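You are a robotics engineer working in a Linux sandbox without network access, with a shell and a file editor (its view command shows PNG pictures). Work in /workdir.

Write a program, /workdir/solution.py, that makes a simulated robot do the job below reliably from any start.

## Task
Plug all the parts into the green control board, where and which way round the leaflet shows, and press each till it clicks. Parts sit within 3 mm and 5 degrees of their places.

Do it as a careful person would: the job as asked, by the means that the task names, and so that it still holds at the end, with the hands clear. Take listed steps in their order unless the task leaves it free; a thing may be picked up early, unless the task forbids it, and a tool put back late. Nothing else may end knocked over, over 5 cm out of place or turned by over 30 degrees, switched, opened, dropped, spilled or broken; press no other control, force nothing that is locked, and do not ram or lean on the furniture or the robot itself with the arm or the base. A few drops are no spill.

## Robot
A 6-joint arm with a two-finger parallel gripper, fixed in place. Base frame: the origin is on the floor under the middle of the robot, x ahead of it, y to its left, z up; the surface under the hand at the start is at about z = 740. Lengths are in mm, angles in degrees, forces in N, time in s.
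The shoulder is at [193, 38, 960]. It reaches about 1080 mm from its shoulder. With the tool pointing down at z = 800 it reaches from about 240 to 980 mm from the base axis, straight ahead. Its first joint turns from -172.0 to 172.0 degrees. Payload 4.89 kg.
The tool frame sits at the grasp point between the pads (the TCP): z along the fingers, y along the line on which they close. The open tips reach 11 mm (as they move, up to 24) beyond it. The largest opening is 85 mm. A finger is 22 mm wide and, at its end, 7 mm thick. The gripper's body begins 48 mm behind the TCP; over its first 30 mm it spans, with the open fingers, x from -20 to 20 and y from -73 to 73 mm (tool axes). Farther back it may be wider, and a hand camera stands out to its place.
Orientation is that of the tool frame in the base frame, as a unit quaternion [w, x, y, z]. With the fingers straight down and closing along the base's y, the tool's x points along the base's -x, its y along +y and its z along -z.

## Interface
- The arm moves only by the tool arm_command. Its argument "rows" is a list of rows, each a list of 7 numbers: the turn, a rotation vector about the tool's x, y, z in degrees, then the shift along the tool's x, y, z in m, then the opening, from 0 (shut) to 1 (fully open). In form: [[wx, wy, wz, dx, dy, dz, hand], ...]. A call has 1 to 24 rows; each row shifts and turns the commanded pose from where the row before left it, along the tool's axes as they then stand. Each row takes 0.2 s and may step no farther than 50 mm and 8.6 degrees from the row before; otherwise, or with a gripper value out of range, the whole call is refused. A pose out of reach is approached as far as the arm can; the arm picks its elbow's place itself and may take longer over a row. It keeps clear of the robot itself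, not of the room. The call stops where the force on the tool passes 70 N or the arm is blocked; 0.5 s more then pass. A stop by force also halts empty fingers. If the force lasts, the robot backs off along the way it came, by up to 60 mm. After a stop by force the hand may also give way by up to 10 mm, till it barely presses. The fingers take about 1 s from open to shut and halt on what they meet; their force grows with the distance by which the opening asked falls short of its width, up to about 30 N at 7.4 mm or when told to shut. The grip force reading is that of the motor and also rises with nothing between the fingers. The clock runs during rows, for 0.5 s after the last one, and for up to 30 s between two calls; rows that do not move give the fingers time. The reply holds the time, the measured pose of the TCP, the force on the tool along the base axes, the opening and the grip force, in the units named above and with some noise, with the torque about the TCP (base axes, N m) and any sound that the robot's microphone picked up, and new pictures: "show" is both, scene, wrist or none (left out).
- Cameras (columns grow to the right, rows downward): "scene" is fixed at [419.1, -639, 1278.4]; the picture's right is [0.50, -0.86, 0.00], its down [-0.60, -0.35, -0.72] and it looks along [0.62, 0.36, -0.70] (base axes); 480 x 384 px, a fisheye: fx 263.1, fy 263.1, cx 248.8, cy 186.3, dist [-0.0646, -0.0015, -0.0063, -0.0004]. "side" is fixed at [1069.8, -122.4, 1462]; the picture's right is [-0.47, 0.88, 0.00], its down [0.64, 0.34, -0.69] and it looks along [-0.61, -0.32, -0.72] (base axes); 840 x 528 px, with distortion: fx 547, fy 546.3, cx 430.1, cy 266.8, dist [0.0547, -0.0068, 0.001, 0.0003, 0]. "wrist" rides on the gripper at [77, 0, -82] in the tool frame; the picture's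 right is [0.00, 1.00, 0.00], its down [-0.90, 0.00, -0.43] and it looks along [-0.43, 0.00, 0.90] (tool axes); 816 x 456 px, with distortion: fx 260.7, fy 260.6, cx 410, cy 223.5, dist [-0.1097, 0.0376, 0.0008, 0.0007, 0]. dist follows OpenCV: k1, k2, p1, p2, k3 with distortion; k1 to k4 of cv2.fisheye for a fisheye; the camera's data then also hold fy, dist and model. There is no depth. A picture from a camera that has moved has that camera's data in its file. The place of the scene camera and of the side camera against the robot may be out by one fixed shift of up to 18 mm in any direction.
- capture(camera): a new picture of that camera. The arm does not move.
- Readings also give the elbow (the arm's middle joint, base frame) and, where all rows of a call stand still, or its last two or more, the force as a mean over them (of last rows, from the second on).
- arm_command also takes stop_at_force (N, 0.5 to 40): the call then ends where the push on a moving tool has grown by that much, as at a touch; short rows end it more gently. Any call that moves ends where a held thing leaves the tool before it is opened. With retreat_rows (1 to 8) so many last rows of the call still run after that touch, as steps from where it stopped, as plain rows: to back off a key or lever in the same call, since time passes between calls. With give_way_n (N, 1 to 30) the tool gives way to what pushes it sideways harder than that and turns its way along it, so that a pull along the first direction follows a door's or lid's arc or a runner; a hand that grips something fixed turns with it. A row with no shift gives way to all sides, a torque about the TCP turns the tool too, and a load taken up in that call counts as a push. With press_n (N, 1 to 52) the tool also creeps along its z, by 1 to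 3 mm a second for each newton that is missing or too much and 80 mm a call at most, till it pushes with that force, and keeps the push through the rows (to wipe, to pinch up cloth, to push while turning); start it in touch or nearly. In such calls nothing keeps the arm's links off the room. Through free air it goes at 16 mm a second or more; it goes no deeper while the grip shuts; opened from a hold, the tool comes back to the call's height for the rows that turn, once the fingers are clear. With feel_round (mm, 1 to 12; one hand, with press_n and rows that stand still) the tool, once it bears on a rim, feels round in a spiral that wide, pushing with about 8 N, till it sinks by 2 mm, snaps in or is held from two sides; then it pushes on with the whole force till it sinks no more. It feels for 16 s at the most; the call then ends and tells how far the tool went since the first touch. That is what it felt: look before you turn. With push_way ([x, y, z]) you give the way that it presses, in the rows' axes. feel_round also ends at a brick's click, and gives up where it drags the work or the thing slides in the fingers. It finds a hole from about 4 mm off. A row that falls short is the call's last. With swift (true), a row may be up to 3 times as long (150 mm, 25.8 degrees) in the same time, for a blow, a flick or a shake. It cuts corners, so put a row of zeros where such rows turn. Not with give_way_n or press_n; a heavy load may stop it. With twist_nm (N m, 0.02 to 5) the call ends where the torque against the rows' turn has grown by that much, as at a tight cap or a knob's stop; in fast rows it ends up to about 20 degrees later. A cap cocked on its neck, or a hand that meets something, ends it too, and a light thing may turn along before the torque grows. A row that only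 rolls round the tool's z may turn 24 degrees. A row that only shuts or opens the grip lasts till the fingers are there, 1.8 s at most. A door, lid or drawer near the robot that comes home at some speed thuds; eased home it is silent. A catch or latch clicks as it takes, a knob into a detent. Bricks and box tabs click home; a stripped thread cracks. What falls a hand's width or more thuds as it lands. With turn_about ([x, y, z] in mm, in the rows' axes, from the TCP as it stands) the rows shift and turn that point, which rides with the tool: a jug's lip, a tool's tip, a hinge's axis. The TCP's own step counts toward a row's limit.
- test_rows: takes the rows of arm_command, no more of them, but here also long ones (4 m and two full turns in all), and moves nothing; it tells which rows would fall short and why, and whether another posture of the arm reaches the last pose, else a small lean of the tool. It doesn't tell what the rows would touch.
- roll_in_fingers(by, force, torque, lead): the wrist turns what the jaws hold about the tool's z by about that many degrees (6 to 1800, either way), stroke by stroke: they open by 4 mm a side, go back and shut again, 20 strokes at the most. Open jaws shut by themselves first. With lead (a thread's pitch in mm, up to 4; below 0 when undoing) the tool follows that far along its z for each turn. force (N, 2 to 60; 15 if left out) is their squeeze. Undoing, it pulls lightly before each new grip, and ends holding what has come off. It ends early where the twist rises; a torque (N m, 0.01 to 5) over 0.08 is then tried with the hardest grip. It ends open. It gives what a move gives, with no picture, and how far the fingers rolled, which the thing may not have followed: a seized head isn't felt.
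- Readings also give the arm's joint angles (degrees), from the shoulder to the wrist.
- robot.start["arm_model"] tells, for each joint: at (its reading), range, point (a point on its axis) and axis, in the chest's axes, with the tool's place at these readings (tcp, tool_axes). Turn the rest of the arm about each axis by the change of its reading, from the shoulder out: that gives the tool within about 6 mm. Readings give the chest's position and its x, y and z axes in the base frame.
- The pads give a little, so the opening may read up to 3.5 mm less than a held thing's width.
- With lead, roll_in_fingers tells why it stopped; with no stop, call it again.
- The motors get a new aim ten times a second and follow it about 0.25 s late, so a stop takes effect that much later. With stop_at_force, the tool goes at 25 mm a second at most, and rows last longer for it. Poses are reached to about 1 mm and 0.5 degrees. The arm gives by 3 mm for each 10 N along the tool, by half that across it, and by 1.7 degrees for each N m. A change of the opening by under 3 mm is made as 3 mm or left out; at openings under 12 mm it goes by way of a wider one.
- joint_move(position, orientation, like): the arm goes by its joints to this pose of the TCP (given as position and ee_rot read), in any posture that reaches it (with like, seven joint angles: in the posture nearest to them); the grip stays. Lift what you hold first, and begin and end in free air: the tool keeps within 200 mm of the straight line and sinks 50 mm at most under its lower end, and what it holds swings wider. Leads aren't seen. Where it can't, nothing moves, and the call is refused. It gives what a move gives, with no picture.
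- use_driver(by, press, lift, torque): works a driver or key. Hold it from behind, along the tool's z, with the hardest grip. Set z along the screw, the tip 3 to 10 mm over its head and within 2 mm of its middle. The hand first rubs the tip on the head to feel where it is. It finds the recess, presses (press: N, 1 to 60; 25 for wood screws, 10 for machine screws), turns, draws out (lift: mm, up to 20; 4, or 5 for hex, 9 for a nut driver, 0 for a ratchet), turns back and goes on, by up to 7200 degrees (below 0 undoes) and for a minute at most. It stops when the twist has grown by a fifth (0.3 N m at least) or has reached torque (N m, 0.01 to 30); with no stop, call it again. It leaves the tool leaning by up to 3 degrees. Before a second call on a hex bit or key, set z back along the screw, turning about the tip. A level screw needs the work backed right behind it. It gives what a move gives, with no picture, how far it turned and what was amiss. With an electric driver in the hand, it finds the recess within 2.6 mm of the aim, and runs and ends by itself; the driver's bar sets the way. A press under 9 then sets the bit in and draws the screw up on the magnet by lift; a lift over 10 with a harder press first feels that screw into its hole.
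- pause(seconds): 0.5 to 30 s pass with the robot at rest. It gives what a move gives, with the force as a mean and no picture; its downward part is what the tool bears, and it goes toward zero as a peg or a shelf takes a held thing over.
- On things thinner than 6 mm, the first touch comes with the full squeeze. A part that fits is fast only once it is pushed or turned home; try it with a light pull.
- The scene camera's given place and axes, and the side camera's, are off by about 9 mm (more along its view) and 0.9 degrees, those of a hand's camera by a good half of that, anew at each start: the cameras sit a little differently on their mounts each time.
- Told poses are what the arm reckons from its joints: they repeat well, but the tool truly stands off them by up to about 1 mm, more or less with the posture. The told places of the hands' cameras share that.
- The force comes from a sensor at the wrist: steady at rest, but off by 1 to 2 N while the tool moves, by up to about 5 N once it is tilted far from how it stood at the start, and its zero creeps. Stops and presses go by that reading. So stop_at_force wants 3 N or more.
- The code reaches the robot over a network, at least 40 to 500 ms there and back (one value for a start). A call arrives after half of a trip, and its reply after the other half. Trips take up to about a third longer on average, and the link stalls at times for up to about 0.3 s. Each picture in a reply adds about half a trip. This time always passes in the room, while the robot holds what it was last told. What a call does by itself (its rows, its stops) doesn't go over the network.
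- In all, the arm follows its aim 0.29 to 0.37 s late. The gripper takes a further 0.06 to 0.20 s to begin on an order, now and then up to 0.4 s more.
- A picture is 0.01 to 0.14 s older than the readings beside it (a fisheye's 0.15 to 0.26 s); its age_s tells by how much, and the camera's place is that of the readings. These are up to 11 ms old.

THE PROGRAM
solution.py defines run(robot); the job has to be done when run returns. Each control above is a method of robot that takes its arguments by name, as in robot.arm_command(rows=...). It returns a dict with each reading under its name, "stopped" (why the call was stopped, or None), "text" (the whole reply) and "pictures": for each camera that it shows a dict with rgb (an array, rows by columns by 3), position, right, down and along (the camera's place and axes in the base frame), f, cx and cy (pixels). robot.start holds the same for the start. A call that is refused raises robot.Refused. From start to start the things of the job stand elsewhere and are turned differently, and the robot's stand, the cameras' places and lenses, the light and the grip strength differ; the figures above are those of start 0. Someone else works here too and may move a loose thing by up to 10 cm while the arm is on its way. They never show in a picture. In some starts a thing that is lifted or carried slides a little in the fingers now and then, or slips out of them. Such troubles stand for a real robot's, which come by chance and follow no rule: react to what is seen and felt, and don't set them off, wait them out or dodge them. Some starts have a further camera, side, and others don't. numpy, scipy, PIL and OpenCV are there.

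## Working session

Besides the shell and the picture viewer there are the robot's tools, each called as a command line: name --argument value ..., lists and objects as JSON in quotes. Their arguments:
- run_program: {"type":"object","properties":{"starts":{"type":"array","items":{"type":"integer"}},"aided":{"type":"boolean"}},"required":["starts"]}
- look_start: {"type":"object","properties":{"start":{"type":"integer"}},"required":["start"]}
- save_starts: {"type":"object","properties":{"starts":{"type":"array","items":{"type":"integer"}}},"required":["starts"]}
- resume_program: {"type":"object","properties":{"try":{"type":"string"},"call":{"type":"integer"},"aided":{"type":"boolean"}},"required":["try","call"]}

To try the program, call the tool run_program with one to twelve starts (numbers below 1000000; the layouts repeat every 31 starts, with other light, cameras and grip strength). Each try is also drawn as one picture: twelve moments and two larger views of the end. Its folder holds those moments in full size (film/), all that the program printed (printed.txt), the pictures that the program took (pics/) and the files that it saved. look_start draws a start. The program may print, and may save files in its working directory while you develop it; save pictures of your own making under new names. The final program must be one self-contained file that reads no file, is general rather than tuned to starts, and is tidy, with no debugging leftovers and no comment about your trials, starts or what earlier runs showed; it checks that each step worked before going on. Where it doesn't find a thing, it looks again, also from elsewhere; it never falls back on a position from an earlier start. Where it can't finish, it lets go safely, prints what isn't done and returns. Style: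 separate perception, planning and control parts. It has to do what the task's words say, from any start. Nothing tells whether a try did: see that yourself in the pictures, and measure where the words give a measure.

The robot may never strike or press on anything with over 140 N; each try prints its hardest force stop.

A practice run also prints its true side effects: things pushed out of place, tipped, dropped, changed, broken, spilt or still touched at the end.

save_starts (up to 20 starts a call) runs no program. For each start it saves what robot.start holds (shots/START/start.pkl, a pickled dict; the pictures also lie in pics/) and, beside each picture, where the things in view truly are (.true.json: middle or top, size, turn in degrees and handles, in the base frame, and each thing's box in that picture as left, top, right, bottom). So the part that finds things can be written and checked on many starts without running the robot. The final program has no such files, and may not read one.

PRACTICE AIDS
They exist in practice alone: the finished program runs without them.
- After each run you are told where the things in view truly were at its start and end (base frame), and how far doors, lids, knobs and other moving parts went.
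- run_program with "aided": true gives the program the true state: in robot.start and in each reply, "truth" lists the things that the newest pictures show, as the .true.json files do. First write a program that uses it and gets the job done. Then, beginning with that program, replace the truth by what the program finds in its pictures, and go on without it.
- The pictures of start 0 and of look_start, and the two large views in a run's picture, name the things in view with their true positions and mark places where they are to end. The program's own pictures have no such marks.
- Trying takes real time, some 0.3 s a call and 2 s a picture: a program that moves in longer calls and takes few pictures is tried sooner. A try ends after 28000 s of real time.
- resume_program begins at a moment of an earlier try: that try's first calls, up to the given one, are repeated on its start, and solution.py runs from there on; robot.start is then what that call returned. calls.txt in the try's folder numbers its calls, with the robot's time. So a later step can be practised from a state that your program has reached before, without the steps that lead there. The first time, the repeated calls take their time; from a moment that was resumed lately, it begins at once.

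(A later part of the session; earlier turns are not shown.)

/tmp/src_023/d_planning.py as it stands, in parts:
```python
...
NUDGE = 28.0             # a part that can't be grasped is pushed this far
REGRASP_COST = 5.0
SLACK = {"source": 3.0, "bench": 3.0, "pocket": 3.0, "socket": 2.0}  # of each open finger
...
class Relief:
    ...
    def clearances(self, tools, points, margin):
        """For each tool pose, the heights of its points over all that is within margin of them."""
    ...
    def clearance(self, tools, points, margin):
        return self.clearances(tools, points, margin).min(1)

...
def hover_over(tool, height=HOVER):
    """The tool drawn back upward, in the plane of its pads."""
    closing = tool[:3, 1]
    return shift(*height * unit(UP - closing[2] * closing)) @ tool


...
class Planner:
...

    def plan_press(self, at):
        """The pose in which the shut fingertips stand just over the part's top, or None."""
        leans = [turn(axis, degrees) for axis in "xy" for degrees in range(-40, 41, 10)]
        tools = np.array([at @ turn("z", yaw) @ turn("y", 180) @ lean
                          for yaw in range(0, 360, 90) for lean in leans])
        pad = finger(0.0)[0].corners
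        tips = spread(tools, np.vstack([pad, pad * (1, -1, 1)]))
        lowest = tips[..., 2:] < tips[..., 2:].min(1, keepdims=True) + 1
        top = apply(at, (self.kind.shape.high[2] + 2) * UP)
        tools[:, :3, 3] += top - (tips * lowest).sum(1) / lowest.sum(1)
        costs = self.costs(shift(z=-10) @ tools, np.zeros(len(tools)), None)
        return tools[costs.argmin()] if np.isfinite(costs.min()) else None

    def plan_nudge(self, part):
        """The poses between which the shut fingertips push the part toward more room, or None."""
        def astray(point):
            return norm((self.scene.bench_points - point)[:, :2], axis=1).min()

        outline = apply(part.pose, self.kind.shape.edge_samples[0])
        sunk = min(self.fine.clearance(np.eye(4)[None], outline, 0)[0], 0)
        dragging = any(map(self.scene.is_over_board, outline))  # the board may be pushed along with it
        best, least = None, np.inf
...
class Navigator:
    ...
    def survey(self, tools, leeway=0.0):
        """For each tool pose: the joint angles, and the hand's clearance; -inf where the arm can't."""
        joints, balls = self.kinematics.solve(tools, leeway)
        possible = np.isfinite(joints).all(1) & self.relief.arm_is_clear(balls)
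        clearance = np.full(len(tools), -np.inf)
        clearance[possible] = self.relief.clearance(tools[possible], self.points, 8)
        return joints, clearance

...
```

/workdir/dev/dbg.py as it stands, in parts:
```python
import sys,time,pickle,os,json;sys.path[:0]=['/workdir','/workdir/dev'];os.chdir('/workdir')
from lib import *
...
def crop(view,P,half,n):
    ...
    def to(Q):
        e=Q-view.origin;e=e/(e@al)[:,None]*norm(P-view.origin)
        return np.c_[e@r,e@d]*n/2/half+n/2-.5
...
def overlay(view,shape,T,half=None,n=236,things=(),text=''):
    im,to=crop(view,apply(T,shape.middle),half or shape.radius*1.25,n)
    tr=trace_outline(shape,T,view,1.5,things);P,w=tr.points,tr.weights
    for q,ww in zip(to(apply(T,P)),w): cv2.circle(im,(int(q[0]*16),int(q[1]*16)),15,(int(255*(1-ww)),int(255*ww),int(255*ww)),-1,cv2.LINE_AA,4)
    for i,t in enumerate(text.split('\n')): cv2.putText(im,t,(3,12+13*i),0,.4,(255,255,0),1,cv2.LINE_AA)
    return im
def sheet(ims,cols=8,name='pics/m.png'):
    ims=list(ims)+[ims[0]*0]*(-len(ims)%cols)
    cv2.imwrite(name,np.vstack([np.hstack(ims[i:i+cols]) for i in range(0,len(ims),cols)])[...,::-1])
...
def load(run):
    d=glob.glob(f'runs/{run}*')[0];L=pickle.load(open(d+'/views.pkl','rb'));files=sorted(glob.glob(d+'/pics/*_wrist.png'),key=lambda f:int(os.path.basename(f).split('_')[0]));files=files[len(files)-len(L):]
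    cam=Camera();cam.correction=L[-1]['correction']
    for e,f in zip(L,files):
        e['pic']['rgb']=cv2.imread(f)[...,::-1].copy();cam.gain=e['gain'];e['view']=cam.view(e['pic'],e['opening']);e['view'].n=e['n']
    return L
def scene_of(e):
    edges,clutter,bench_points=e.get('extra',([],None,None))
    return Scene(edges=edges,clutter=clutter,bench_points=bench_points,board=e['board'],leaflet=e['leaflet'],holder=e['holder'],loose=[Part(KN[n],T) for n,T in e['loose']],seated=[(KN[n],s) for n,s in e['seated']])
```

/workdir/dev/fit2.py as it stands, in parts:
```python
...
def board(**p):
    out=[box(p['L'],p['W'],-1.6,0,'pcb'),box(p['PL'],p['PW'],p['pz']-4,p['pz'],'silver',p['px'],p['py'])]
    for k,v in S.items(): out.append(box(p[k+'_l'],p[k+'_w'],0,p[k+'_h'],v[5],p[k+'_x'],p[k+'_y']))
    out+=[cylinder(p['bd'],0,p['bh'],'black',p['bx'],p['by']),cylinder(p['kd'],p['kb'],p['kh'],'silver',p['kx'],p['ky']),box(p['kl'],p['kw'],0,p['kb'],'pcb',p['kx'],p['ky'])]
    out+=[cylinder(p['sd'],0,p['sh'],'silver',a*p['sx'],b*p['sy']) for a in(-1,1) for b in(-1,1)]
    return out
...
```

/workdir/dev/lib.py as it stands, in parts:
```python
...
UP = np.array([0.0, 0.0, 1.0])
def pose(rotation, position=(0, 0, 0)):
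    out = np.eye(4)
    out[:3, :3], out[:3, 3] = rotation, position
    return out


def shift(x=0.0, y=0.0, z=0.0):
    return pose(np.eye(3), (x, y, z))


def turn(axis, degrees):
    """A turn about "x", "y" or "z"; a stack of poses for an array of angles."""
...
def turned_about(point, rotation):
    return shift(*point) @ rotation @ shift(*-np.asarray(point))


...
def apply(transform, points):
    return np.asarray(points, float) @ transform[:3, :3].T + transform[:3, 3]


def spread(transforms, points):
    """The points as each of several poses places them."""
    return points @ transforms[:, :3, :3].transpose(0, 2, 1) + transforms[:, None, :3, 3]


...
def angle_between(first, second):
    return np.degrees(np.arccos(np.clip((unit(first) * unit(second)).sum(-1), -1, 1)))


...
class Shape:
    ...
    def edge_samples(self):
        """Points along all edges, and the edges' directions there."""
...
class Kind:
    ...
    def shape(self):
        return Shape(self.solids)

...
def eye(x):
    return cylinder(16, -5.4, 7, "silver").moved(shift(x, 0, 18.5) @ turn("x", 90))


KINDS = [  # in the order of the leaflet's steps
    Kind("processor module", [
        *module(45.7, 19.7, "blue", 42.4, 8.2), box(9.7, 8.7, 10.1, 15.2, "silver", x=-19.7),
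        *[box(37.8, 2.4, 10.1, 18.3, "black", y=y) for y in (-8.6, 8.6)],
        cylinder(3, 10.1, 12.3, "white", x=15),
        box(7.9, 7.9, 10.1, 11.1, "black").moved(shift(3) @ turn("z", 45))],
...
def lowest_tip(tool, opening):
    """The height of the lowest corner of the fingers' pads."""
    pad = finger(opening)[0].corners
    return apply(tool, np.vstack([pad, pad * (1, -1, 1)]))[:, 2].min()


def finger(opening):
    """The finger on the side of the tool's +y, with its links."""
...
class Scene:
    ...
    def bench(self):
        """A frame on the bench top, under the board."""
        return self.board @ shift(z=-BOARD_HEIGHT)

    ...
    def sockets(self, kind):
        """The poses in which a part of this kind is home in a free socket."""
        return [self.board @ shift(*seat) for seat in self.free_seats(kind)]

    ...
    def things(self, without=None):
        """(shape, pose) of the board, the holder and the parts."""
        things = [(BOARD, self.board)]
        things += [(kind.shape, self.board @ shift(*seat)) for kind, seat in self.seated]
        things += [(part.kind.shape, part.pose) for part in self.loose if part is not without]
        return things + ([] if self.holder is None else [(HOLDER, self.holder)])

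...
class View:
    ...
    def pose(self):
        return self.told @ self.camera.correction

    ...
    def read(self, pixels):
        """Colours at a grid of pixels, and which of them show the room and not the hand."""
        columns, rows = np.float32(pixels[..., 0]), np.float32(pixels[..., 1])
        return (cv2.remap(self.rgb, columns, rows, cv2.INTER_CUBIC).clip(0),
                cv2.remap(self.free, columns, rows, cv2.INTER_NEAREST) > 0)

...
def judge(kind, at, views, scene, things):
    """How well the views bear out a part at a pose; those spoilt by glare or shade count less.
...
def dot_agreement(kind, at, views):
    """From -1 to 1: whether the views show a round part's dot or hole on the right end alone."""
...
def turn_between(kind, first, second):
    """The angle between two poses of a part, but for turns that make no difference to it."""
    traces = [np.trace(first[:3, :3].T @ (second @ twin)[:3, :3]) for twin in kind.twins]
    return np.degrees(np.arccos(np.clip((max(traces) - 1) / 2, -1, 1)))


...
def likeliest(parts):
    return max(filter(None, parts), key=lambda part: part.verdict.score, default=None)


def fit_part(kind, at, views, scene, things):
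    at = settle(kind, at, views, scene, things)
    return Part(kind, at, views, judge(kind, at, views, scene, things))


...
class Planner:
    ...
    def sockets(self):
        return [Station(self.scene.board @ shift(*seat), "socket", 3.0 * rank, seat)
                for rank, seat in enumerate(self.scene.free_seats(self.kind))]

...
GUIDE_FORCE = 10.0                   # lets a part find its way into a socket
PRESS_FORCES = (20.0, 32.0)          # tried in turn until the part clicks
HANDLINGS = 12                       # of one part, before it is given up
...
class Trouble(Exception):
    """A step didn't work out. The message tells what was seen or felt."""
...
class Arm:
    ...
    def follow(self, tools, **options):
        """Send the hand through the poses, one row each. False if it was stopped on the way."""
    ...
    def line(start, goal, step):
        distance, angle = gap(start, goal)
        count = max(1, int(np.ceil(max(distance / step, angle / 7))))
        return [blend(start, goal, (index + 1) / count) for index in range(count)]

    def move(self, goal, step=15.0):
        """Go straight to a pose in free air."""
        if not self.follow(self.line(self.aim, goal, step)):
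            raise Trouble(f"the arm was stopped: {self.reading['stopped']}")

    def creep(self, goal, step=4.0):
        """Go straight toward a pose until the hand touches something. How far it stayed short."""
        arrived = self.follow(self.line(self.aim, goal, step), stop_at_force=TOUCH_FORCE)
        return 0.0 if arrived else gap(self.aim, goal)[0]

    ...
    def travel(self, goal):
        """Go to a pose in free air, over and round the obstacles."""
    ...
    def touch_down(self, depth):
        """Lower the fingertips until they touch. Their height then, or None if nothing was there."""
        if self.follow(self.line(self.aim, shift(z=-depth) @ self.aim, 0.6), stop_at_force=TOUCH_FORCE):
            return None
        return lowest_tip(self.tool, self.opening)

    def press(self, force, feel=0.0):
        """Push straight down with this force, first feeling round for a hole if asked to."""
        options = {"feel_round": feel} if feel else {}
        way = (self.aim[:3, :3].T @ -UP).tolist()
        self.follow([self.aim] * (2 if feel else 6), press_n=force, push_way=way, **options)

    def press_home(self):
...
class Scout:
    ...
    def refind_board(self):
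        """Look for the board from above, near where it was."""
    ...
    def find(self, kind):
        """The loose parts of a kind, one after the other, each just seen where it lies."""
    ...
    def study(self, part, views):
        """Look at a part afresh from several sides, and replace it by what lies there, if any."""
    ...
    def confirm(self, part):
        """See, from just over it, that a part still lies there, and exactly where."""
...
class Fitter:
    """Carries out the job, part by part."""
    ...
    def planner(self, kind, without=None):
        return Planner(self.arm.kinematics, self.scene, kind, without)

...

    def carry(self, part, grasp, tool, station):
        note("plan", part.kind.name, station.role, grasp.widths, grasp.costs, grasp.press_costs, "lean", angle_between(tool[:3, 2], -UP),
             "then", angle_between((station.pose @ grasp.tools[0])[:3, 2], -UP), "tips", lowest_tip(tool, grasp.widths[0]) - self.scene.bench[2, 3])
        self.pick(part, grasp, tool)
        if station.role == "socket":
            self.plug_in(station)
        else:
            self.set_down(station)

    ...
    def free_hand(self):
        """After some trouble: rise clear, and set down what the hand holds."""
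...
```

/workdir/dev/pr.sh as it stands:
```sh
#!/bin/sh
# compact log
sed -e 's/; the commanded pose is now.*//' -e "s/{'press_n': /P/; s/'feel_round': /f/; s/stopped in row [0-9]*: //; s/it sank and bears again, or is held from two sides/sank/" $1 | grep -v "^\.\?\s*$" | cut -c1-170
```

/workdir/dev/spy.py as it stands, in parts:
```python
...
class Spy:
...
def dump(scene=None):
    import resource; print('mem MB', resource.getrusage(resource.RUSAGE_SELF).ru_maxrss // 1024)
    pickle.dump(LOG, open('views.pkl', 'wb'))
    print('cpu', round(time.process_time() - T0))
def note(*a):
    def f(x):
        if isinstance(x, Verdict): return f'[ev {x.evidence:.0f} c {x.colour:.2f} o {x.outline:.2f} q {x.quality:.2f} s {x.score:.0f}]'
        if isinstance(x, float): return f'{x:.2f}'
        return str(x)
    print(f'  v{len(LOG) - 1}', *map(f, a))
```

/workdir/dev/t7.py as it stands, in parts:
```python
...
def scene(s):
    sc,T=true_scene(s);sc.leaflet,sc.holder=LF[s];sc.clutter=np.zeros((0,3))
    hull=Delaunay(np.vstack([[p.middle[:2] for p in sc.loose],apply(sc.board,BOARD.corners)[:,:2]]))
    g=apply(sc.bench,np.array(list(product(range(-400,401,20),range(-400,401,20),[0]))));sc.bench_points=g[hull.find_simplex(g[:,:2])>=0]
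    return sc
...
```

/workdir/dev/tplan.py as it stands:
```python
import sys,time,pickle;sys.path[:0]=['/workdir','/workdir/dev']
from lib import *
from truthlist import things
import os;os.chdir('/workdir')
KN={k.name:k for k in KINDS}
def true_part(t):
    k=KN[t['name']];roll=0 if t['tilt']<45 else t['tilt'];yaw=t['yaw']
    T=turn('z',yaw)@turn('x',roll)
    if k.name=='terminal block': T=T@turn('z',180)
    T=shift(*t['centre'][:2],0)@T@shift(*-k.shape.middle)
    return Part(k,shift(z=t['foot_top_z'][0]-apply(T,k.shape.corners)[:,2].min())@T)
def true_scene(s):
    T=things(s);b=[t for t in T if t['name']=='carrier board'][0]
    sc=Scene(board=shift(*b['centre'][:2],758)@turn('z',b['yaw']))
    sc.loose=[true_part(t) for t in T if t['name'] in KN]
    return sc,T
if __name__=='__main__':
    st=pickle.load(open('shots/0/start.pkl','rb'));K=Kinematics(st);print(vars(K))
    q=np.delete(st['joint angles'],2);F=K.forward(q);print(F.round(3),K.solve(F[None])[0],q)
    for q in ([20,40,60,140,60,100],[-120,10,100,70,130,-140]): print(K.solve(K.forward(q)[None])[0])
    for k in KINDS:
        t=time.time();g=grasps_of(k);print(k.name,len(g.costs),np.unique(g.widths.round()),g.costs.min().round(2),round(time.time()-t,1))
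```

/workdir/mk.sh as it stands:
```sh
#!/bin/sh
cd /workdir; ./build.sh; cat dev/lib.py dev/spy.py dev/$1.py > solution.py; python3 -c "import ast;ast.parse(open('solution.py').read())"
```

```bash
cd /workdir && cat > dev/t36.py <<'EOF'
from dbg import *
L=load('023_start3');P=np.array([400,717,770.]);ims=[crop(L[i]['view'],P,28,240)[0] for i in (112,113,114,115,147,148,149,150)]
L=load('023_start5');P=np.array([715,-728,749.]);ims+=[crop(L[i]['view'],P,60,240)[0] for i in (169,170,171,172)]
sheet(ims,4)
EOF
python3 dev/t36.py; grep -l "slipped" runs/*/printed.txt | while read f; do echo "## $f"; dev/pr.sh $f | grep -B3 -A4 "slipped" | cut -c1-140; done | head -150
```

```text
## runs/014_start1/printed.txt
  v82 grip 44.70 44.99 [-0.2, -1.6, -0.9] [ 0.33  0.06  0.18  0.12 -0.21 -0.26]
  v83 TRUE-held d(tool) [-0.09 -0.43 -1.34] tilt 82 vs 84.4 yaw 49.0 vs 48.7
   #426 t966.4 {} heard=None went=None F=[0.7, 0.6, -0.6] w=14.7 :: the held thing left the tool
distance sensor: the part has slipped out of the fingers
  v84 board [-0.    0.07 -0.05  0.04] 12
  v86 found distance sensor [ 715.58 -302.13  752.63] [ev 716 c 0.66 o 0.77 q 0.51 f 0.73]
  v88 study distance sensor [ev 801 c 0.73 o 0.73 q 0.53 f 0.70] up [ 0.    0.17 -0.99] moved 0.24
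  v88 plan distance sensor bench [44.99] [1.37] [3.55] lean 30.20 then 50.00 tips 2.63
## runs/016_start35/printed.txt
  v30 touch 0.60 None
  v30 grip 29.90 29.70 [2.0, 0.3, 1.7] [ 0.07 -0.11  0.12  0.79  0.24  0.39]
   #137 t372.4 {} heard=None went=None F=[2.3, -0.3, 1.1] w=0.0 :: the held thing left the tool
radio module: the part has slipped out of the fingers
  v32 board [-0.   -0.01 -0.12  0.  ] 5
  v32 found radio module [ 446.77 -241.    764.76] [ev 2700 c 0.84 o 0.33 q 0.28 f 0.40]
  v32 found radio module [ 538.75 -304.6   752.6 ] [ev 971 c 0.66 o 0.75 q 0.49 f 0.40]
  v32 found radio module [ 466.18 -239.06  748.83] [ev 688 c 0.75 o 0.35 q 0.26 f 0.40]
## runs/016_start37/printed.txt
  v21 touch 7.54 None
  v21 grip 18.00 17.80 [0.1, -0.6, 0.4] [-0.19 -0.31  0.34  0.09 -0.32 -0.56]
   #81 t223.9 {} heard=None went=None F=[0.0, 0.1, 0.3] w=0.0 :: the held thing left the tool
motor driver: the part has slipped out of the fingers
  v23 board [ 0.03  0.38 -0.01  0.  ] 12
  v23 found motor driver [ 348.88 -527.22  748.62] [ev 1017 c 0.73 o 0.72 q 0.52 f 0.49]
  v25 study motor driver [ev 927 c 0.72 o 0.72 q 0.52 f 0.64] up [-0.    1.   -0.04] moved 0.17
  v25 plan motor driver bench [23.7] [1.74] [2.79] lean 27.10 then 65.00 tips 0.60
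--
  v67 touch 1.01 0.41
  v67 grip 20.90 20.60 [0.7, -3.0, -2.5] [-0.07  0.36 -0.52  0.02  0.69  0.26]
   #339 t735.8 {} heard=None went=None F=[0.1, -2.2, -2.3] w=0.0 :: the held thing left the tool
terminal block: the part has slipped out of the fingers
  v69 board [-0.08 -0.08 -0.32  0.  ] 10
  v69 found terminal block [ 423.27 -452.72  746.18] [ev 1469 c 0.70 o 0.84 q 0.58 f 0.63]
  v71 study terminal block [ev 1652 c 0.72 o 0.79 q 0.57 f 0.74] up [ 0.    1.   -0.01] moved 0.31
  v71 plan terminal block socket [20.6] [1.34] [1.2] lean 50.55 then 40.00 tips 0.60
## runs/017_start42/printed.txt
  v16 touch 8.82 None
  v16 grip 19.50 19.70 [-0.7, -0.2, 0.2] [ 0.47  0.07 -0.2   0.72  0.    0.44]
   #49 t164.7 {} heard=None went=None F=[-0.7, 0.1, -0.2] w=0.0 :: the held thing left the tool
processor module: the part has slipped out of the fingers
  v18 board [-0.35 -0.14 -0.38  0.  ] 1
  v18 found processor module [ 813.24 -370.15  751.13] [ev 2007 c 0.53 o 0.59 q 0.31 f 0.22]
  v20 study processor module [ev 2234 c 0.53 o 0.61 q 0.32 f 0.24] up [0.   0.29 0.96] moved 2.20 False
  v20 plan processor module socket [19.7] [0.52] [0.28] lean 17.65 then 5.00 tips 6.32
## runs/017_start46/printed.txt
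  v28 touch 3.43 None
  v28 grip 29.90 29.70 [-0.1, -0.4, 0.6] [-0.34  0.04  0.06  0.29  0.18 -0.77]
   #132 t324.7 {} heard=None went=None F=[0.4, 0.2, 0.1] w=0.0 :: the held thing left the tool
radio module: the part has slipped out of the fingers
  v30 board [0. 0. 0. 0.] 0
  v31 refind [ 0.01  0.27 -0.17  0.  ] 11
  v31 found radio module [ 629.15 -424.24  752.16] [ev 402 c 0.83 o 0.55 q 0.46 f 0.40]
  v33 study radio module [ev 1772 c 0.80 o 0.48 q 0.39 f 0.39] up [-0.07  0.92 -0.39] moved 14.34 False
## runs/018_start47/printed.txt
  v68 touch 8.50 None
  v68 grip 40.00 39.60 [-0.1, -1.1, -0.3] [ 0.33 -0.09 -0.02 -0.49  0.5   0.26]
   #343 t747.5 {} heard=None went=None F=[0.0, -0.5, -0.1] w=0.0 :: the held thing left the tool
display module: the part has slipped out of the fingers
  v70 board [0.01 0.41 0.04 0.  ] 9
  v70 found display module [ 830.56 -450.63  750.06] [ev 3523 c 0.66 o 0.53 q 0.35 f 0.39]
  v72 study display module [ev 3946 c 0.72 o 0.71 q 0.51 f 0.34] up [-0. -0. -1.] moved 0.73 False
  v72 found buzzer [ 811.24 -462.05  754.2 ] [ev 324 c 0.78 o 0.34 q 0.26 f 0.40]
## runs/018_start48/printed.txt
  v30 grip 29.90 29.70 [-0.7, -0.4, -0.1] [-0.25 -0.04  0.01 -0.64  0.32  0.2 ]
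  v32 in hand 0.00 [0. 0. 0.] 0.6695009 down [0.01 0.   1.  ]
   #138 t316.6 {} heard=None went=None F=[0.1, -0.2, -0.4] w=0.0 :: the held thing left the tool
radio module: the part has slipped out of the fingers
  v34 study radio module [ev -185 c 0.57 o 0.20 q 0.11 f 0.40] up [ 0. -0.  1.] moved 32.01 False
  v35 board [0. 0. 0. 0.] 0
  v36 refind [-0.28  0.93 -0.23  0.  ] 11
  v39 found radio module [ 727.7  -558.52  749.57] [ev 1537 c 0.77 o 0.71 q 0.54 f 0.45]
## runs/018_start49/printed.txt
  v81 touch 0.60 0.24
  v81 grip 21.30 20.60 [-0.8, 0.6, 3.4] [ 0.07  0.1  -0.43 -0.73 -0.28  0.19]
   #383 t772.5 {} heard=None went=None F=[-1.8, 0.5, 2.5] w=0.0 :: the held thing left the tool
terminal block: the part has slipped out of the fingers
  v83 board [ 0.05 -0.68  0.19  0.  ] 9
  v83 found terminal block [ 960.73 -468.75  737.01] [ev 1400 c 0.71 o 0.75 q 0.53 f 0.41]
  v85 study terminal block [ev 1453 c 0.64 o 0.56 q 0.36 f 0.63] up [ 0.    1.   -0.01] moved 9.98 False
  v85 plan terminal block socket [20.6] [1.15] [0.83] lean 55.55 then 35.00 tips 0.60
## runs/018_start51/printed.txt
  v31 touch 0.60 -0.36
  v31 grip 30.00 29.70 [-0.8, -1.0, 2.3] [ 0.14 -0.02  0.35  0.25  0.1  -0.56]
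   #134 t340.7 {} heard=None went=None F=[-0.8, -1.3, -0.3] w=0.0 :: the held thing left the tool
radio module: the part has slipped out of the fingers
  v33 board [ 0.    0.08 -0.03  0.  ] 11
  v33 found radio module [624.49   3.27 753.05] [ev 1186 c 0.53 o 0.64 q 0.34 f 0.40]
  v35 study radio module [ev 1451 c 0.59 o 0.69 q 0.40 f 0.40] up [ 0. -0.  1.] moved 0.64 False
  v35 found distance sensor [591.03   9.56 747.17] [ev 3773 c 0.75 o 0.88 q 0.66 f 0.41]
## runs/021_start54/printed.txt
  v52 touch 2.51 None
  v52 grip 19.20 18.79 [1.7, -3.1, 0.3] [-0.19  0.11 -0.08 -0.2   0.4  -0.21]
   #245 t583.4 {} heard=None went=None F=[0.7, -2.5, 0.4] w=0.0 :: the held thing left the tool
relay: the part has slipped out of the fingers
  v54 board [-0.05 -0.05  0.45  0.  ] 9
  v55 found relay [ 584.86 -693.13  747.48] [ev 1602 c 0.60 o 0.70 q 0.42 s 1285]
  v57 study relay [ev 1839 c 0.74 o 0.63 q 0.47 s 1567] up [0. 1. 0.] moved 0.70 False
  v57 found buzzer [ 575.45 -705.98  749.24] [ev 262 c 0.79 o 0.30 q 0.24 s 136]
--
  v108 touch 2.18 None
  v108 grip 44.90 44.99 [2.2, -1.3, 3.4] [ 0.02 -0.19 -0.37 -0.04  0.14 -1.08]
   #560 t1248.7 {} heard=None went=None F=[1.0, -3.8, 0.5] w=22.0 :: the held thing left the tool
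distance sensor: the part has slipped out of the fingers
  v110 board [ 0.18  0.11 -0.52  0.  ] 2
  v110 found distance sensor [ 669.67 -429.65  748.44] [ev 2882 c 0.71 o 0.72 q 0.52 s 2843]
  v112 study distance sensor [ev 3070 c 0.69 o 0.78 q 0.54 s 2959] up [ 0.17  0.99 -0.02] moved 2.14 False
  v112 plan distance sensor bench [44.99] [0.8] [1.81] lean 16.69 then 15.00 tips 5.10
--
  v118 touch 3.16 None
  v118 grip 44.90 44.99 [2.3, 3.3, 2.6] [-0.03  0.12  0.06  0.12 -0.36  0.13]
   #605 t1338.9 {} heard=None went=None F=[1.0, 3.2, 2.2] w=22.4 :: the held thing left the tool
distance sensor: the part has slipped out of the fingers
  v120 board [-0.16  0.21  0.25  0.  ] 7
  v124 found distance sensor [ 687.92 -326.48  746.81] [ev 3004 c 0.85 o 0.69 q 0.58 s 1892]
  v126 study distance sensor [ev 3521 c 0.74 o 0.69 q 0.51 s 3317] up [ 0.  1. -0.] moved 0.27 False
  v126 plan distance sensor pocket [44.99] [0.73] [1.58] lean 30.00 then 60.03 tips 2.18
## runs/021_start55/printed.txt
  v61 touch 1.87 0.21
  v61 grip 20.80 20.60 [-1.3, 0.1, 0.1] [-0.24 -0.04 -0.4   0.27  0.28  0.01]
   #301 t670.8 {} heard=None went=None F=[-1.5, 0.9, 0.8] w=0.0 :: the held thing left the tool
terminal block: the part has slipped out of the fingers
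  v63 board [0.03 0.59 0.22 0.  ] 3
  v63 found terminal block [ 471.66 -540.23  746.27] [ev 1503 c 0.72 o 0.95 q 0.68 s 2279]
  v65 study terminal block [ev 1615 c 0.71 o 0.81 q 0.57 s 2044] up [ 0.    1.   -0.01] moved 0.30 False
  v65 plan terminal block socket [20.59] [1.62] [1.89] lean 45.55 then 45.00 tips 3.54
## runs/022_start1/printed.txt
  v36 touch 0.60 None
  v36 grip 30.00 29.70 [-0.6, -1.6, -0.7] [ 0.08 -0.34 -0.28  0.12  0.34  0.29]
   #165 t399.3 {} heard=None went=None F=[0.2, -0.7, -0.8] w=0.0 :: the held thing left the tool
radio module: the part has slipped out of the fingers
  v39 study radio module [ev 332 c 0.41 o 0.31 q 0.13 s 95] up [-0. -1.  0.] moved 35.48 False
  v40 study radio module [ev 256 c 0.33 o 0.21 q 0.07 s 84] up [0.57 0.4  0.72] moved 32.94 False
  v41 study radio module [ev 625 c 0.36 o 0.24 q 0.09 s 214] up [-0.39  0.   -0.92] moved 5.13 False
  v42 board [0. 0. 0. 0.] 0
## runs/022_start5/printed.txt
  v83 touch 5.23 None
  v83 grip 20.90 20.60 [-1.0, -0.2, 0.2] [ 0.04  0.18  0.04  0.08 -0.05 -0.18]
   #385 t857.7 {} heard=None went=None F=[-0.8, 0.0, -0.1] w=0.0 :: the held thing left the tool
terminal block: the part has slipped out of the fingers
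  v85 board [ 0.01 -0.01 -0.16  0.  ] 10
  v87 found terminal block [ 827.96 -552.1   749.94] [ev 931 c 0.57 o 0.45 q 0.26 s 398]
  v89 study terminal block [ev 1607 c 0.73 o 0.83 q 0.61 s 2188] up [ 0.    1.   -0.01] moved 0.95 False
  v89 plan terminal block socket [20.59] [2.06] [2.73] lean 45.55 then 45.00 tips 1.24
--
  v126 touch 0.60 None
  v126 grip 18.70 18.80 [-1.8, -0.9, 1.3] [-0.18 -0.02 -0.03  0.92  0.33 -0.81]
   #597 t1294.2 {} heard=None went=None F=[-1.4, -0.8, -1.0] w=0.0 :: the held thing left the tool
blade fuse: the part has slipped out of the fingers
  v128 board [0. 0. 0. 0.] 0
```

View /workdir/pics/m.png

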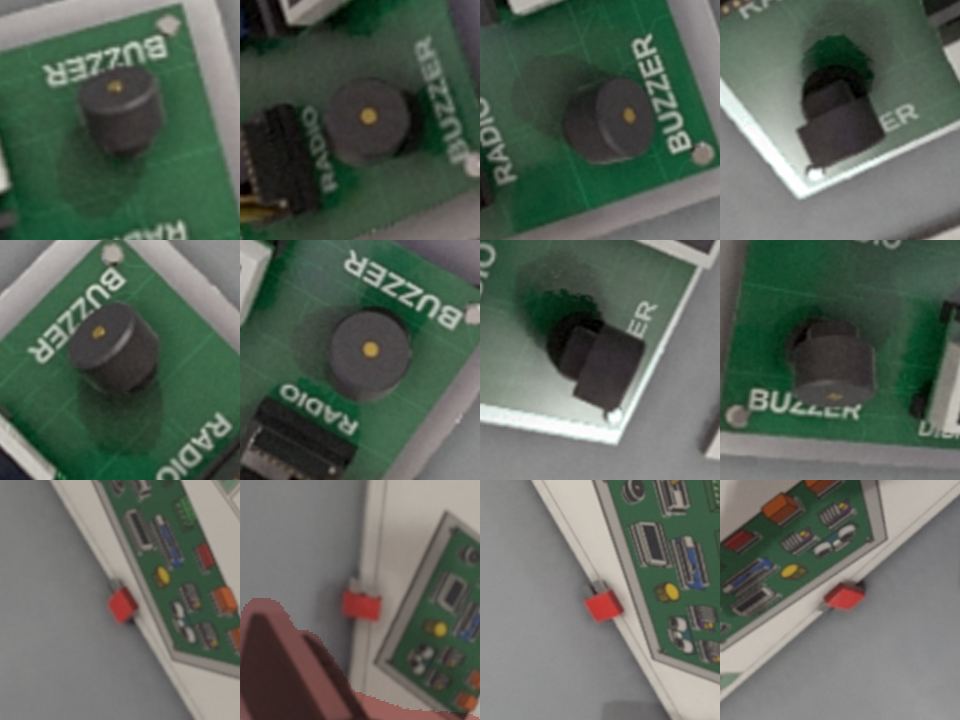

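```bash
cd /workdir && cat > dev/t37.py <<'EOF'
from dbg import *
L=load('023_start3');k=KN['buzzer'];ims=[]
sc=scene_of(L[114]);print([(p.kind.name,p.middle,p.pose[2,:3]) for p in sc.loose]);sc.loose=[p for p in sc.loose if p.kind is not k];th=sc.things()
allv=[L[i]['view'] for i in (112,113,114,115,147,148,149,150)]
best=None
for dz in (2,4,6):
  for ax in 'xy':
    for a in (-20,0,20):
        at=sc.sockets(k)[0]@shift(z=dz)@turned_about(k.shape.middle,turn(ax,a))
        p=fit_part(k,at,allv,sc,th);best=likeliest([best,p])
print(best.middle,best.pose[2,:3],best.verdict)
for v in allv:
    V=judge(k,best.pose,[v],sc,th);print(V,dot_agreement(k,best.pose,[v]));ims.append(overlay(v,k.shape,best.pose,things=th))
for idx in ((2,3),(5,6),(5,6,7)):
    vs=[allv[i] for i in idx];p=fit_part(k,best.pose,vs,sc,th);print(idx,p.middle,p.pose[2,:3],p.verdict)
sheet(ims,4)
EOF
python3 dev/t37.py | sed 's/np.float64//g'
```

```text
[('speed knob', array([506.18, 466.51, 748.34]), array([ 0., -0.,  1.])), ('distance sensor', array([423.18, 476.1 , 746.79]), array([ 0.,  1., -0.])), ('buzzer', array([398.75, 717.64, 768.33]), array([0.07, 0.19, 0.98]))]
[398.06 718.44 768.65] [-0.17  0.08  0.98] Verdict(evidence=(317.2938714628719), colour=(0.7196358136702854), outline=(0.42089660487856045), score=(116.5601795914257), witnesses=6, convincing=np.True_)
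Verdict(evidence=(326.3576515883414), colour=(0.7475489974021912), outline=(0.4496266406524264), score=(148.28737846656497), witnesses=1, convincing=np.True_) -0.8309063368661281
Verdict(evidence=(464.74812364617804), colour=(0.7446513175964355), outline=(0.3415034242631587), score=(181.53536588871717), witnesses=1, convincing=np.False_) -0.774754972609663
Verdict(evidence=(-34.87621521966814), colour=(0.8380191326141357), outline=(0.3106948447226796), score=(0.3831398026104313), witnesses=0, convincing=np.False_) -0.8327699893334481
Verdict(evidence=(420.7695160470596), colour=(0.6723443865776062), outline=(0.4840099670633551), score=(191.04483903556056), witnesses=1, convincing=np.True_) -0.7946076828484532
Verdict(evidence=(369.6920761312711), colour=(0.7755839824676514), outline=(0.46378411957604354), score=(176.06732351779348), witnesses=1, convincing=np.True_) -0.8314741168433767
Verdict(evidence=(513.939207345288), colour=(0.6773931980133056), outline=(0.4941888383031054), score=(236.20364269608476), witnesses=1, convincing=np.True_) -0.806988548868308
Verdict(evidence=(274.23511279347883), colour=(0.6794106364250183), outline=(0.43009820466328996), score=(116.0317208382168), witnesses=1, convincing=np.False_) -0.7914257758584095
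Verdict(evidence=(13.15129566192627), colour=(0.6972872018814087), outline=(0.27504892665896674), score=(4.286439092694819), witnesses=0, convincing=np.False_) -0.7971234880772852
(2, 3) [397.09 719.18 767.05] [-0.19  0.12  0.97] Verdict(evidence=(-42.28663378386673), colour=(0.7326882436413684), outline=(0.4661459467540779), score=(0.4361095228620786), witnesses=0, convincing=np.False_)
(5, 6) [398.53 718.34 767.67] [-0.14  0.12  0.98] Verdict(evidence=(469.81335158977583), colour=(0.7018448679518211), outline=(0.4888640988887516), score=(201.58262745747086), witnesses=2, convincing=np.True_)
(5, 6, 7) [398.79 718.44 767.39] [-0.15  0.21  0.97] Verdict(evidence=(54.2899445610487), colour=(0.7179424262352885), outline=(0.46911751783004035), score=(21.878216613221163), witnesses=0, convincing=np.False_)
```

View /workdir/pics/m.png

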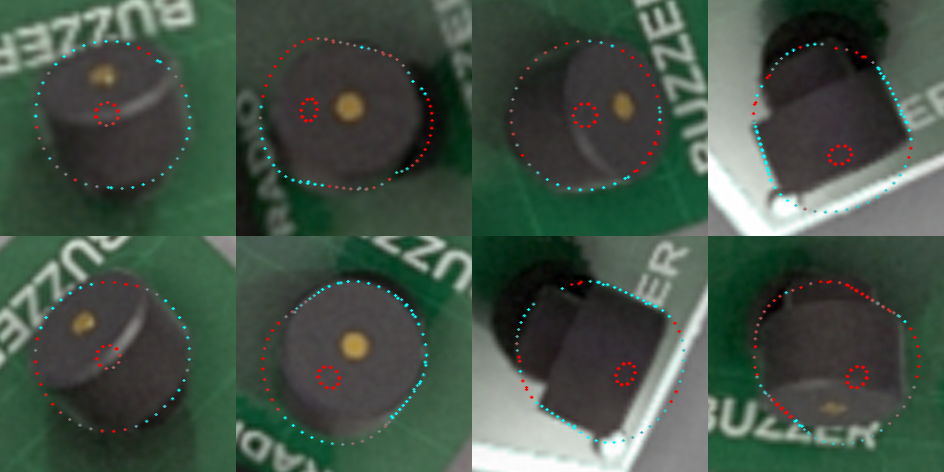

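```bash
cd /workdir && python3 - <<'EOF'
import sys; sys.path.insert(0,'/workdir/dev'); from sub import sub
src=open('src/d_planning.py').read()
a=src.index('    def plan_press(self, at):');b=src.index('    def plan_nudge(self, part):')
sub('d',src[a:b],'''    def fingertips_over(self, top):
        """Tool poses, upright and leaning, that put the shut fingertips 2 mm over a point."""
        leans = [turn(axis, degrees) for axis in "xy" for degrees in range(-40, 41, 10)]
        tools = np.array([self.scene.board @ turn("z", yaw) @ turn("y", 180) @ lean
                          for yaw in range(0, 360, 45) for lean in leans])
        pad = finger(0.0)[0].corners
        tips = spread(tools, np.vstack([pad, pad * (1, -1, 1)]))
        lowest = tips[..., 2:] < tips[..., 2:].min(1, keepdims=True) + 1
        tools[:, :3, 3] += top + 2 * UP - (tips * lowest).sum(1) / lowest.sum(1)
        return tools

    def plan_press(self, at):
        """The pose from which the shut fingertips press home a part in its socket, or None."""
        tools = self.fingertips_over(apply(at, self.kind.shape.high[2] * UP))
        costs = self.costs(shift(z=-10) @ tools, np.zeros(len(tools)), None)
        return tools[costs.argmin()] if np.isfinite(costs.min()) else None

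    def plan_drag(self, part):
        """The pose from which the shut fingertips drag a part toward more room, and the shift."""
        def astray(point):
            return norm((self.scene.bench_points - point)[:, :2], axis=1).min()

        shape, floor = self.kind.shape, self.scene.bench[2, 3]
        outline = apply(part.pose, shape.edge_samples[0])
        tools = self.fingertips_over(outline[outline[:, 2] > outline[:, 2].max() - 1.5].mean(0))
        sunk = min(self.fine.clearance(np.eye(4)[None], outline, 0)[0], 0)
        on_board = any(map(self.scene.is_over_board, outline))  # which may be dragged along
        best, least = None, np.inf
        for way in turn("z", np.arange(0, 360, 15))[:, :3, 0] * DRAG:
            path = np.array([shift(*way * share) for share in (0, 0.25, 0.5, 0.75, 1)])
            if (self.fine.clearance(path, outline, 0).min() < sunk - 1.5
                    or astray(part.middle + way) > max(astray(part.middle), 12)
                    or on_board and norm(self.scene.board[:3, 3] + way - self.scene.home) > DRAG + 5):
                continue
            shadow = outline * (1, 1, 0) + floor * UP
            crowding = sum((self.coarse.clearances(path[-1:], shadow, margin) < -0.5).mean()
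                           for margin in (4, 12, 24, 40))
            costs = 5 * crowding + np.max([self.costs(step @ shift(z=-3) @ tools, np.zeros(len(tools)), None)
                                           for step in path[::2]], 0)
            if costs.min() < least:
                best, least = (tools[costs.argmin()], way), costs.min()
        return best

''')
sub('d','REGRASP_COST = 5.0','DRAG = 28.0\nREGRASP_COST = 5.0')
sub('e','''    def carry(self, part, grasp, tool, station):''','''    def drag(self, part):
        """Slide a part into the open, under the shut fingertips."""
        arm = self.arm
        plan = self.planner(part.kind, part).plan_drag(part)
        if plan is None:
            raise Trouble("there is no way to grasp it")
        tool, way = plan
        note("drag", part.middle, way, lowest_tip(tool, 0), "lean", angle_between(tool[:3, 2], -UP))
        arm.command = 0.0
        arm.travel(hover_over(tool))
        self.scout.confirm(part)
        if arm.creep(tool) < 1.5 and arm.touch_down(5) is not None:
            start = arm.tool
            arm.press(DRAG_FORCE, path=arm.line(arm.aim, shift(*way) @ arm.aim, 2))
            note("dragged", (arm.tool - start)[:3, 3], arm.reading["force"])
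            part.pose = shift(*(arm.tool - start)[:2, 3]) @ part.pose
        arm.move(hover_over(arm.aim), 6)
        self.scout.refind_board()

    def carry(self, part, grasp, tool, station):''')
sub('e','''    def press(self, force, feel=0.0):
        """Push straight down with this force, first feeling round for a hole if asked to."""
        options = {"feel_round": feel} if feel else {}
        way = (self.aim[:3, :3].T @ -UP).tolist()
        self.follow([self.aim] * (2 if feel else 6), press_n=force, push_way=way, **options)
''','''    def press(self, force, feel=0.0, path=()):
        """Push straight down with this force: on the spot, feeling for a hole, or along a path."""
        options = {"feel_round": feel} if feel else {}
        way = (self.aim[:3, :3].T @ -UP).tolist()
        self.follow([*[self.aim] * (2 if feel else 6), *path], press_n=force, push_way=way, **options)
''')
sub('e','PRESS_FORCES = (20.0, 32.0) ','DRAG_FORCE = 3.0                     # on a part that is slid along\nPRESS_FORCES = (20.0, 32.0) ')
EOF
cat > dev/m_drag.py <<'EOF'
def run(robot):
    robot=Spy(robot);f=Fitter(robot)
    try:
        f.scout.survey()
        for k in KINDS:
            for part in f.scout.find(k):
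                a=part.pose.copy();m=part.middle
                try: f.drag(part)
                except Trouble as t: print('T',t);f.free_hand();break
                exp=part.middle;p=f.scout.study(part,[])
                print('RESULT',k.name,'expected',exp-m,'got',None if p is None else (p.middle-m,round(float(turn_between(k,a,p.pose)))))
                break
    finally: dump()
EOF
./mk.sh m_drag; free -m | head -2; pgrep -f t7.py
```

```text
               total        used        free      shared  buff/cache   available
Mem:            3984         393        3377          13         451        3591
```

run_program --starts '[1,3]'

```text
start 1: the program ran to its end; ended at 611 s after 218 calls; force stops 0; side effects: none; picture: runs/024_start1/film.png
truly, at the start (base frame, mm): carrier board middle [600.0, -492.0, 759.0], turned -179.0 degrees; processor module middle [768.0, -605.0, 749.0], turned -46.0 degrees; motor driver middle [418.0, -616.0, 751.0], turned 49.0 degrees; motor driver middle [451.0, -423.0, 751.0], turned -32.0 degrees; radio module middle [747.0, -305.0, 749.0], turned 104.0 degrees; relay middle [699.0, -615.0, 748.0], turned 177.0 degrees; relay middle [391.0, -427.0, 748.0], turned -79.0 degrees; terminal block middle [790.0, -457.0, 746.0], turned -144.0 degrees; terminal block middle [373.0, -366.0, 746.0], turned 162.0 degrees; blade fuse middle [561.0, -307.0, 743.0], turned 81.0 degrees; display module middle [778.0, -395.0, 749.0], turned 180.0 degrees; buzzer middle [515.0, -288.0, 749.0], turned -6.0 degrees; distance sensor middle [628.0, -336.0, 749.0], turned 49.0 degrees; speed knob middle [426.0, -566.0, 748.0], turned -103.0 degrees; parts holder middle [581.0, -369.0, 748.0], turned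 -180.0 degrees; yellow lead middle [233.0, -346.0, 748.0]
truly, at the end (base frame, mm): carrier board middle [600.0, -492.0, 759.0], turned -179.0 degrees; processor module middle [768.0, -605.0, 749.0], turned -46.0 degrees; motor driver middle [445.0, -622.0, 751.0], turned 49.0 degrees; motor driver middle [451.0, -423.0, 751.0], turned -32.0 degrees; radio module middle [767.0, -323.0, 749.0], turned 104.0 degrees; relay middle [648.0, -626.0, 748.0], turned 176.0 degrees; relay middle [391.0, -427.0, 748.0], turned -79.0 degrees; terminal block middle [790.0, -457.0, 746.0], turned -144.0 degrees; terminal block middle [393.0, -348.0, 746.0], turned 162.0 degrees; blade fuse middle [585.0, -293.0, 743.0], turned 81.0 degrees; display module middle [751.0, -395.0, 749.0], turned 180.0 degrees; buzzer middle [488.0, -296.0, 749.0], turned -6.0 degrees; distance sensor middle [628.0, -334.0, 749.0], turned 50.0 degrees; speed knob middle [440.0, -541.0, 748.0], turned -103.0 degrees; parts holder middle [581.0, -369.0, 748.0], turned -179.0 degrees; control board leaflet middle [598.0, -768.0, 873.0], turned 177.0 degrees
 0.68 s 1499] up [0. 1. 0.] moved 0.58 0.00
RESULT blade fuse expected [23.56 13.05  0.  ] got (array([23.48, 13.61,  0.  ]), 0)
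  v61 study display module [ev 2138 c 0.63 o 0.84 q 0.53 s 1982] up [0. 0. 1.] moved 0.25 0.00
  v61 drag [ 778.17 -394.29  749.11] [-28.   0.   0.] 760.27 lean 0.00
  v62 confirm [ 0.   -0.   -0.03 -0.06 -0.18  0.  ] [ev 2714 c 0.76 o 0.92 q 0.70 s 3720]
   #156 t454.9 {'press_n': 3.0} heard=None went=None F=[0.2, -0.1, 1.7] w=0.0 :: None
  v62 dragged [-27.2  -0.4  -0.1] [0.2, -0.1, 1.7]
  v63 refind [0.02 0.09 0.06 0.  ] 12
  v65 study display module [ev 3006 c 0.72 o 0.87 q 0.63 s 3467] up [0. 0. 1.] moved 0.23 0.00
RESULT display module expected [-27.14  -0.22   0.  ] got (array([-27.23,  -0.01,   0.  ]), 0)
  v67 study buzzer [ev 1210 c 0.87 o 0.85 q 0.74 s 2003] up [ 0. -0.  1.] moved 12.45 0.89
  v67 drag [ 515.18 -287.79  748.26] [-27.05  -7.25   0.  ] 758.45 lean 0.00
  v68 confirm [-0.   -0.   -0.   -0.13  0.06  0.  ] [ev 927 c 0.80 o 0.84 q 0.68 s 1424]
   #174 t500.1 {'press_n': 3.0} heard=None went=None F=[0.0, 0.6, 2.9] w=0.0 :: None
  v68 dragged [-26.5  -7.4  -0.3] [0.0, 0.6, 2.9]
  v69 refind [-0.03 -0.03 -0.07  0.  ] 12
  v71 study buzzer [ev 893 c 0.83 o 0.87 q 0.72 s 1439] up [ 0. -0.  1.] moved 0.37 0.90
RESULT buzzer expected [-26.64  -7.38   0.  ] got (array([-26.5 ,  -7.72,   0.  ]), 0)
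  v73 study distance sensor [ev 3709 c 0.76 o 0.88 q 0.67 s 2766] up [-0.15  0.98  0.13] moved 0.27 0.00
  v73 drag [ 628.31 -335.63  749.62] [ 7.25 27.05  0.  ] 762.70 lean 0.00
  v74 confirm [-0.64 -0.17  0.24  0.05 -0.12  0.09] [ev 3015 c 0.63 o 0.79 q 0.50 s 2806]
  v75 refind [ 0.02 -0.2   0.03  0.  ] 12
  v77 study distance sensor [ev 3555 c 0.72 o 0.83 q 0.60 s 3863] up [-0.12  0.99  0.1 ] moved 2.14 0.00
RESULT distance sensor expected [ 0.07 -0.04  0.04] got (array([ 0.08,  2.25, -0.3 ]), 3)
  v79 study speed knob [ev 1446 c 0.80 o 0.84 q 0.67 s 2251] up [ 0. -0.  1.] moved 0.43 0.90
  v79 drag [ 426.25 -565.13  748.28] [14.   24.25  0.  ] 757.99 lean 0.00
  v80 confirm [-0.    0.    0.    0.06  0.15  0.  ] [ev 1510 c 0.76 o 0.68 q 0.52 s 1879]
   #210 t594.0 {'press_n': 3.0} heard=None went=None F=[-1.3, -2.2, 2.4] w=0.0 :: None
  v80 dragged [14.3 24.1 -0.1] [-1.3, -2.2, 2.4]
  v81 refind [-0.03  0.02 -0.02  0.  ] 12
  v83 study speed knob [ev 1467 c 0.82 o 0.81 q 0.67 s 2273] up [-0.  0.  1.] moved 0.24 0.90
RESULT speed knob expected [14.21 24.23  0.  ] got (array([14.33, 24.43,  0.  ]), 9)
mem MB 439
cpu 113

start 3: the program ran to its end; ended at 445 s after 183 calls; force stops 0; side effects: none; picture: runs/024_start3/film.png
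truly, at the start (base frame, mm): carrier board middle [446.0, 640.0, 759.0], turned -90.0 degrees; processor module middle [445.0, 841.0, 749.0], turned 35.0 degrees; motor driver middle [397.0, 786.0, 751.0], turned -161.0 degrees; motor driver middle [309.0, 443.0, 751.0], turned 6.0 degrees; radio module middle [294.0, 785.0, 749.0], turned -139.0 degrees; relay middle [228.0, 608.0, 748.0], turned 87.0 degrees; relay middle [221.0, 654.0, 748.0], turned -172.0 degrees; terminal block middle [272.0, 500.0, 746.0], turned 22.0 degrees; terminal block middle [245.0, 725.0, 746.0], turned 116.0 degrees; blade fuse middle [286.0, 849.0, 743.0], turned 138.0 degrees; display module middle [225.0, 814.0, 749.0], turned 161.0 degrees; buzzer middle [492.0, 788.0, 749.0], turned -89.0 degrees; distance sensor middle [422.0, 475.0, 747.0], turned 97.0 degrees; speed knob middle [506.0, 465.0, 748.0], turned -26.0 degrees; parts holder middle [306.0, 640.0, 748.0], turned -90.0 degrees; blue lead middle [376.0, 282.0, 748.0]
truly, at the end (base frame, mm): carrier board middle [446.0, 640.0, 759.0], turned -90.0 degrees; processor module middle [445.0, 842.0, 749.0], turned 35.0 degrees; motor driver middle [397.0, 786.0, 751.0], turned -161.0 degrees; motor driver middle [309.0, 443.0, 751.0], turned 6.0 degrees; radio module middle [318.0, 798.0, 749.0], turned -137.0 degrees; relay middle [228.0, 608.0, 748.0], turned 87.0 degrees; relay middle [241.0, 673.0, 748.0], turned -172.0 degrees; terminal block middle [272.0, 500.0, 746.0], turned 22.0 degrees; terminal block middle [245.0, 752.0, 746.0], turned 116.0 degrees; blade fuse middle [286.0, 849.0, 743.0], turned 138.0 degrees; display module middle [224.0, 841.0, 749.0], turned 161.0 degrees; buzzer middle [492.0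, 788.0, 749.0], turned -89.0 degrees; distance sensor middle [402.0, 463.0, 747.0], turned 96.0 degrees; speed knob middle [479.0, 473.0, 748.0], turned -26.0 degrees; red lead middle [536.0, 283.0, 748.0]; black lead middle [456.0, 283.0, 748.0]
v45 study blade fuse [ev 1062 c 0.77 o 0.81 q 0.62 s 1432] up [-0.  1.  0.] moved 0.46 0.00
RESULT blade fuse expected [-0.4   0.56  0.  ] got (array([0.  , 0.28, 0.  ]), 0)
  v47 study display module [ev 3315 c 0.75 o 0.86 q 0.64 s 3617] up [0. 0. 1.] moved 0.89 0.00
  v47 drag [224.34 814.51 749.28] [ 0. 28.  0.] 760.45 lean 0.00
  v48 confirm [-0.   -0.    0.11  0.04  0.17  0.  ] [ev 2252 c 0.69 o 0.74 q 0.52 s 1876]
   #125 t315.1 {'press_n': 3.0} heard=None went=None F=[1.0, -1.2, 3.4] w=0.0 :: None
  v48 dragged [-0.6 27.8  0. ] [1.0, -1.2, 3.4]
  v49 refind [-0.03 -0.24  0.11  0.  ] 12
  v51 study display module [ev 3516 c 0.74 o 0.86 q 0.64 s 3352] up [0. 0. 1.] moved 0.62 0.00
RESULT display module expected [-0.69 27.65  0.  ] got (array([-0.58, 27.04,  0.  ]), 0)
  v53 study buzzer [ev 1111 c 0.82 o 0.80 q 0.66 s 1726] up [ 0. -0.  1.] moved 2.91 0.90
  v53 drag [491.66 788.72 748.43] [ 0. 28.  0.] 758.63 lean 10.00
  v54 confirm [-0.    0.   -0.   -0.13  0.19  0.  ] [ev 144 c 0.61 o 0.60 q 0.36 s 137]
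  v55 refind [ 0.04  0.08 -0.38  0.  ] 12
  v57 study buzzer [ev 958 c 0.82 o 0.78 q 0.63 s 1407] up [0. 0. 1.] moved 0.28 0.91
RESULT buzzer expected [-0.13  0.19  0.  ] got (array([0.14, 0.15, 0.  ]), 0)
  v59 study distance sensor [ev 3764 c 0.80 o 0.85 q 0.68 s 4573] up [ 0.  1. -0.] moved 0.44 0.00
  v59 drag [422.06 475.98 746.91] [-24.25 -14.     0.  ] 755.19 lean 0.00
  v60 confirm [ 0.   -0.34  0.    0.62  0.    0.21] [ev 3376 c 0.80 o 0.74 q 0.59 s 3485]
   #158 t388.9 {'press_n': 3.0} heard=None went=None F=[0.9, 1.3, 2.5] w=0.0 :: None
  v60 dragged [-24.1 -13.8  -0.1] [0.9, 1.3, 2.5]
  v61 refind [-0.01  0.08  0.22  0.  ] 12
  v63 study distance sensor [ev 4080 c 0.85 o 0.80 q 0.68 s 5026] up [ 0.  1. -0.] moved 3.77 0.00
RESULT distance sensor expected [-23.96 -13.24   0.  ] got (array([-20.37, -12.19,   0.  ]), 1)
  v65 study speed knob [ev 1484 c 0.83 o 0.85 q 0.70 s 2383] up [ 0. -0.  1.] moved 0.15 0.90
  v65 drag [505.75 466.06 748.46] [-27.05   7.25   0.  ] 758.16 lean 0.00
  v66 confirm [0.   0.   0.   0.26 0.64 0.  ] [ev 1532 c 0.77 o 0.72 q 0.56 s 2011]
   #174 t429.2 {'press_n': 3.0} heard=None went=None F=[1.5, -1.0, 3.2] w=0.0 :: None
  v66 dragged [-26.1   7.1  -0.1] [1.5, -1.0, 3.2]
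  v67 refind [-0.01 -0.23 -0.07  0.  ] 12
  v69 study speed knob [ev 1409 c 0.78 o 0.79 q 0.62 s 2053] up [0. 0. 1.] moved 0.76 0.90
RESULT speed knob expected [-26.2    7.78   0.  ] got (array([-26.47,   7.07,   0.  ]), 0)
mem MB 431
cpu 81
```

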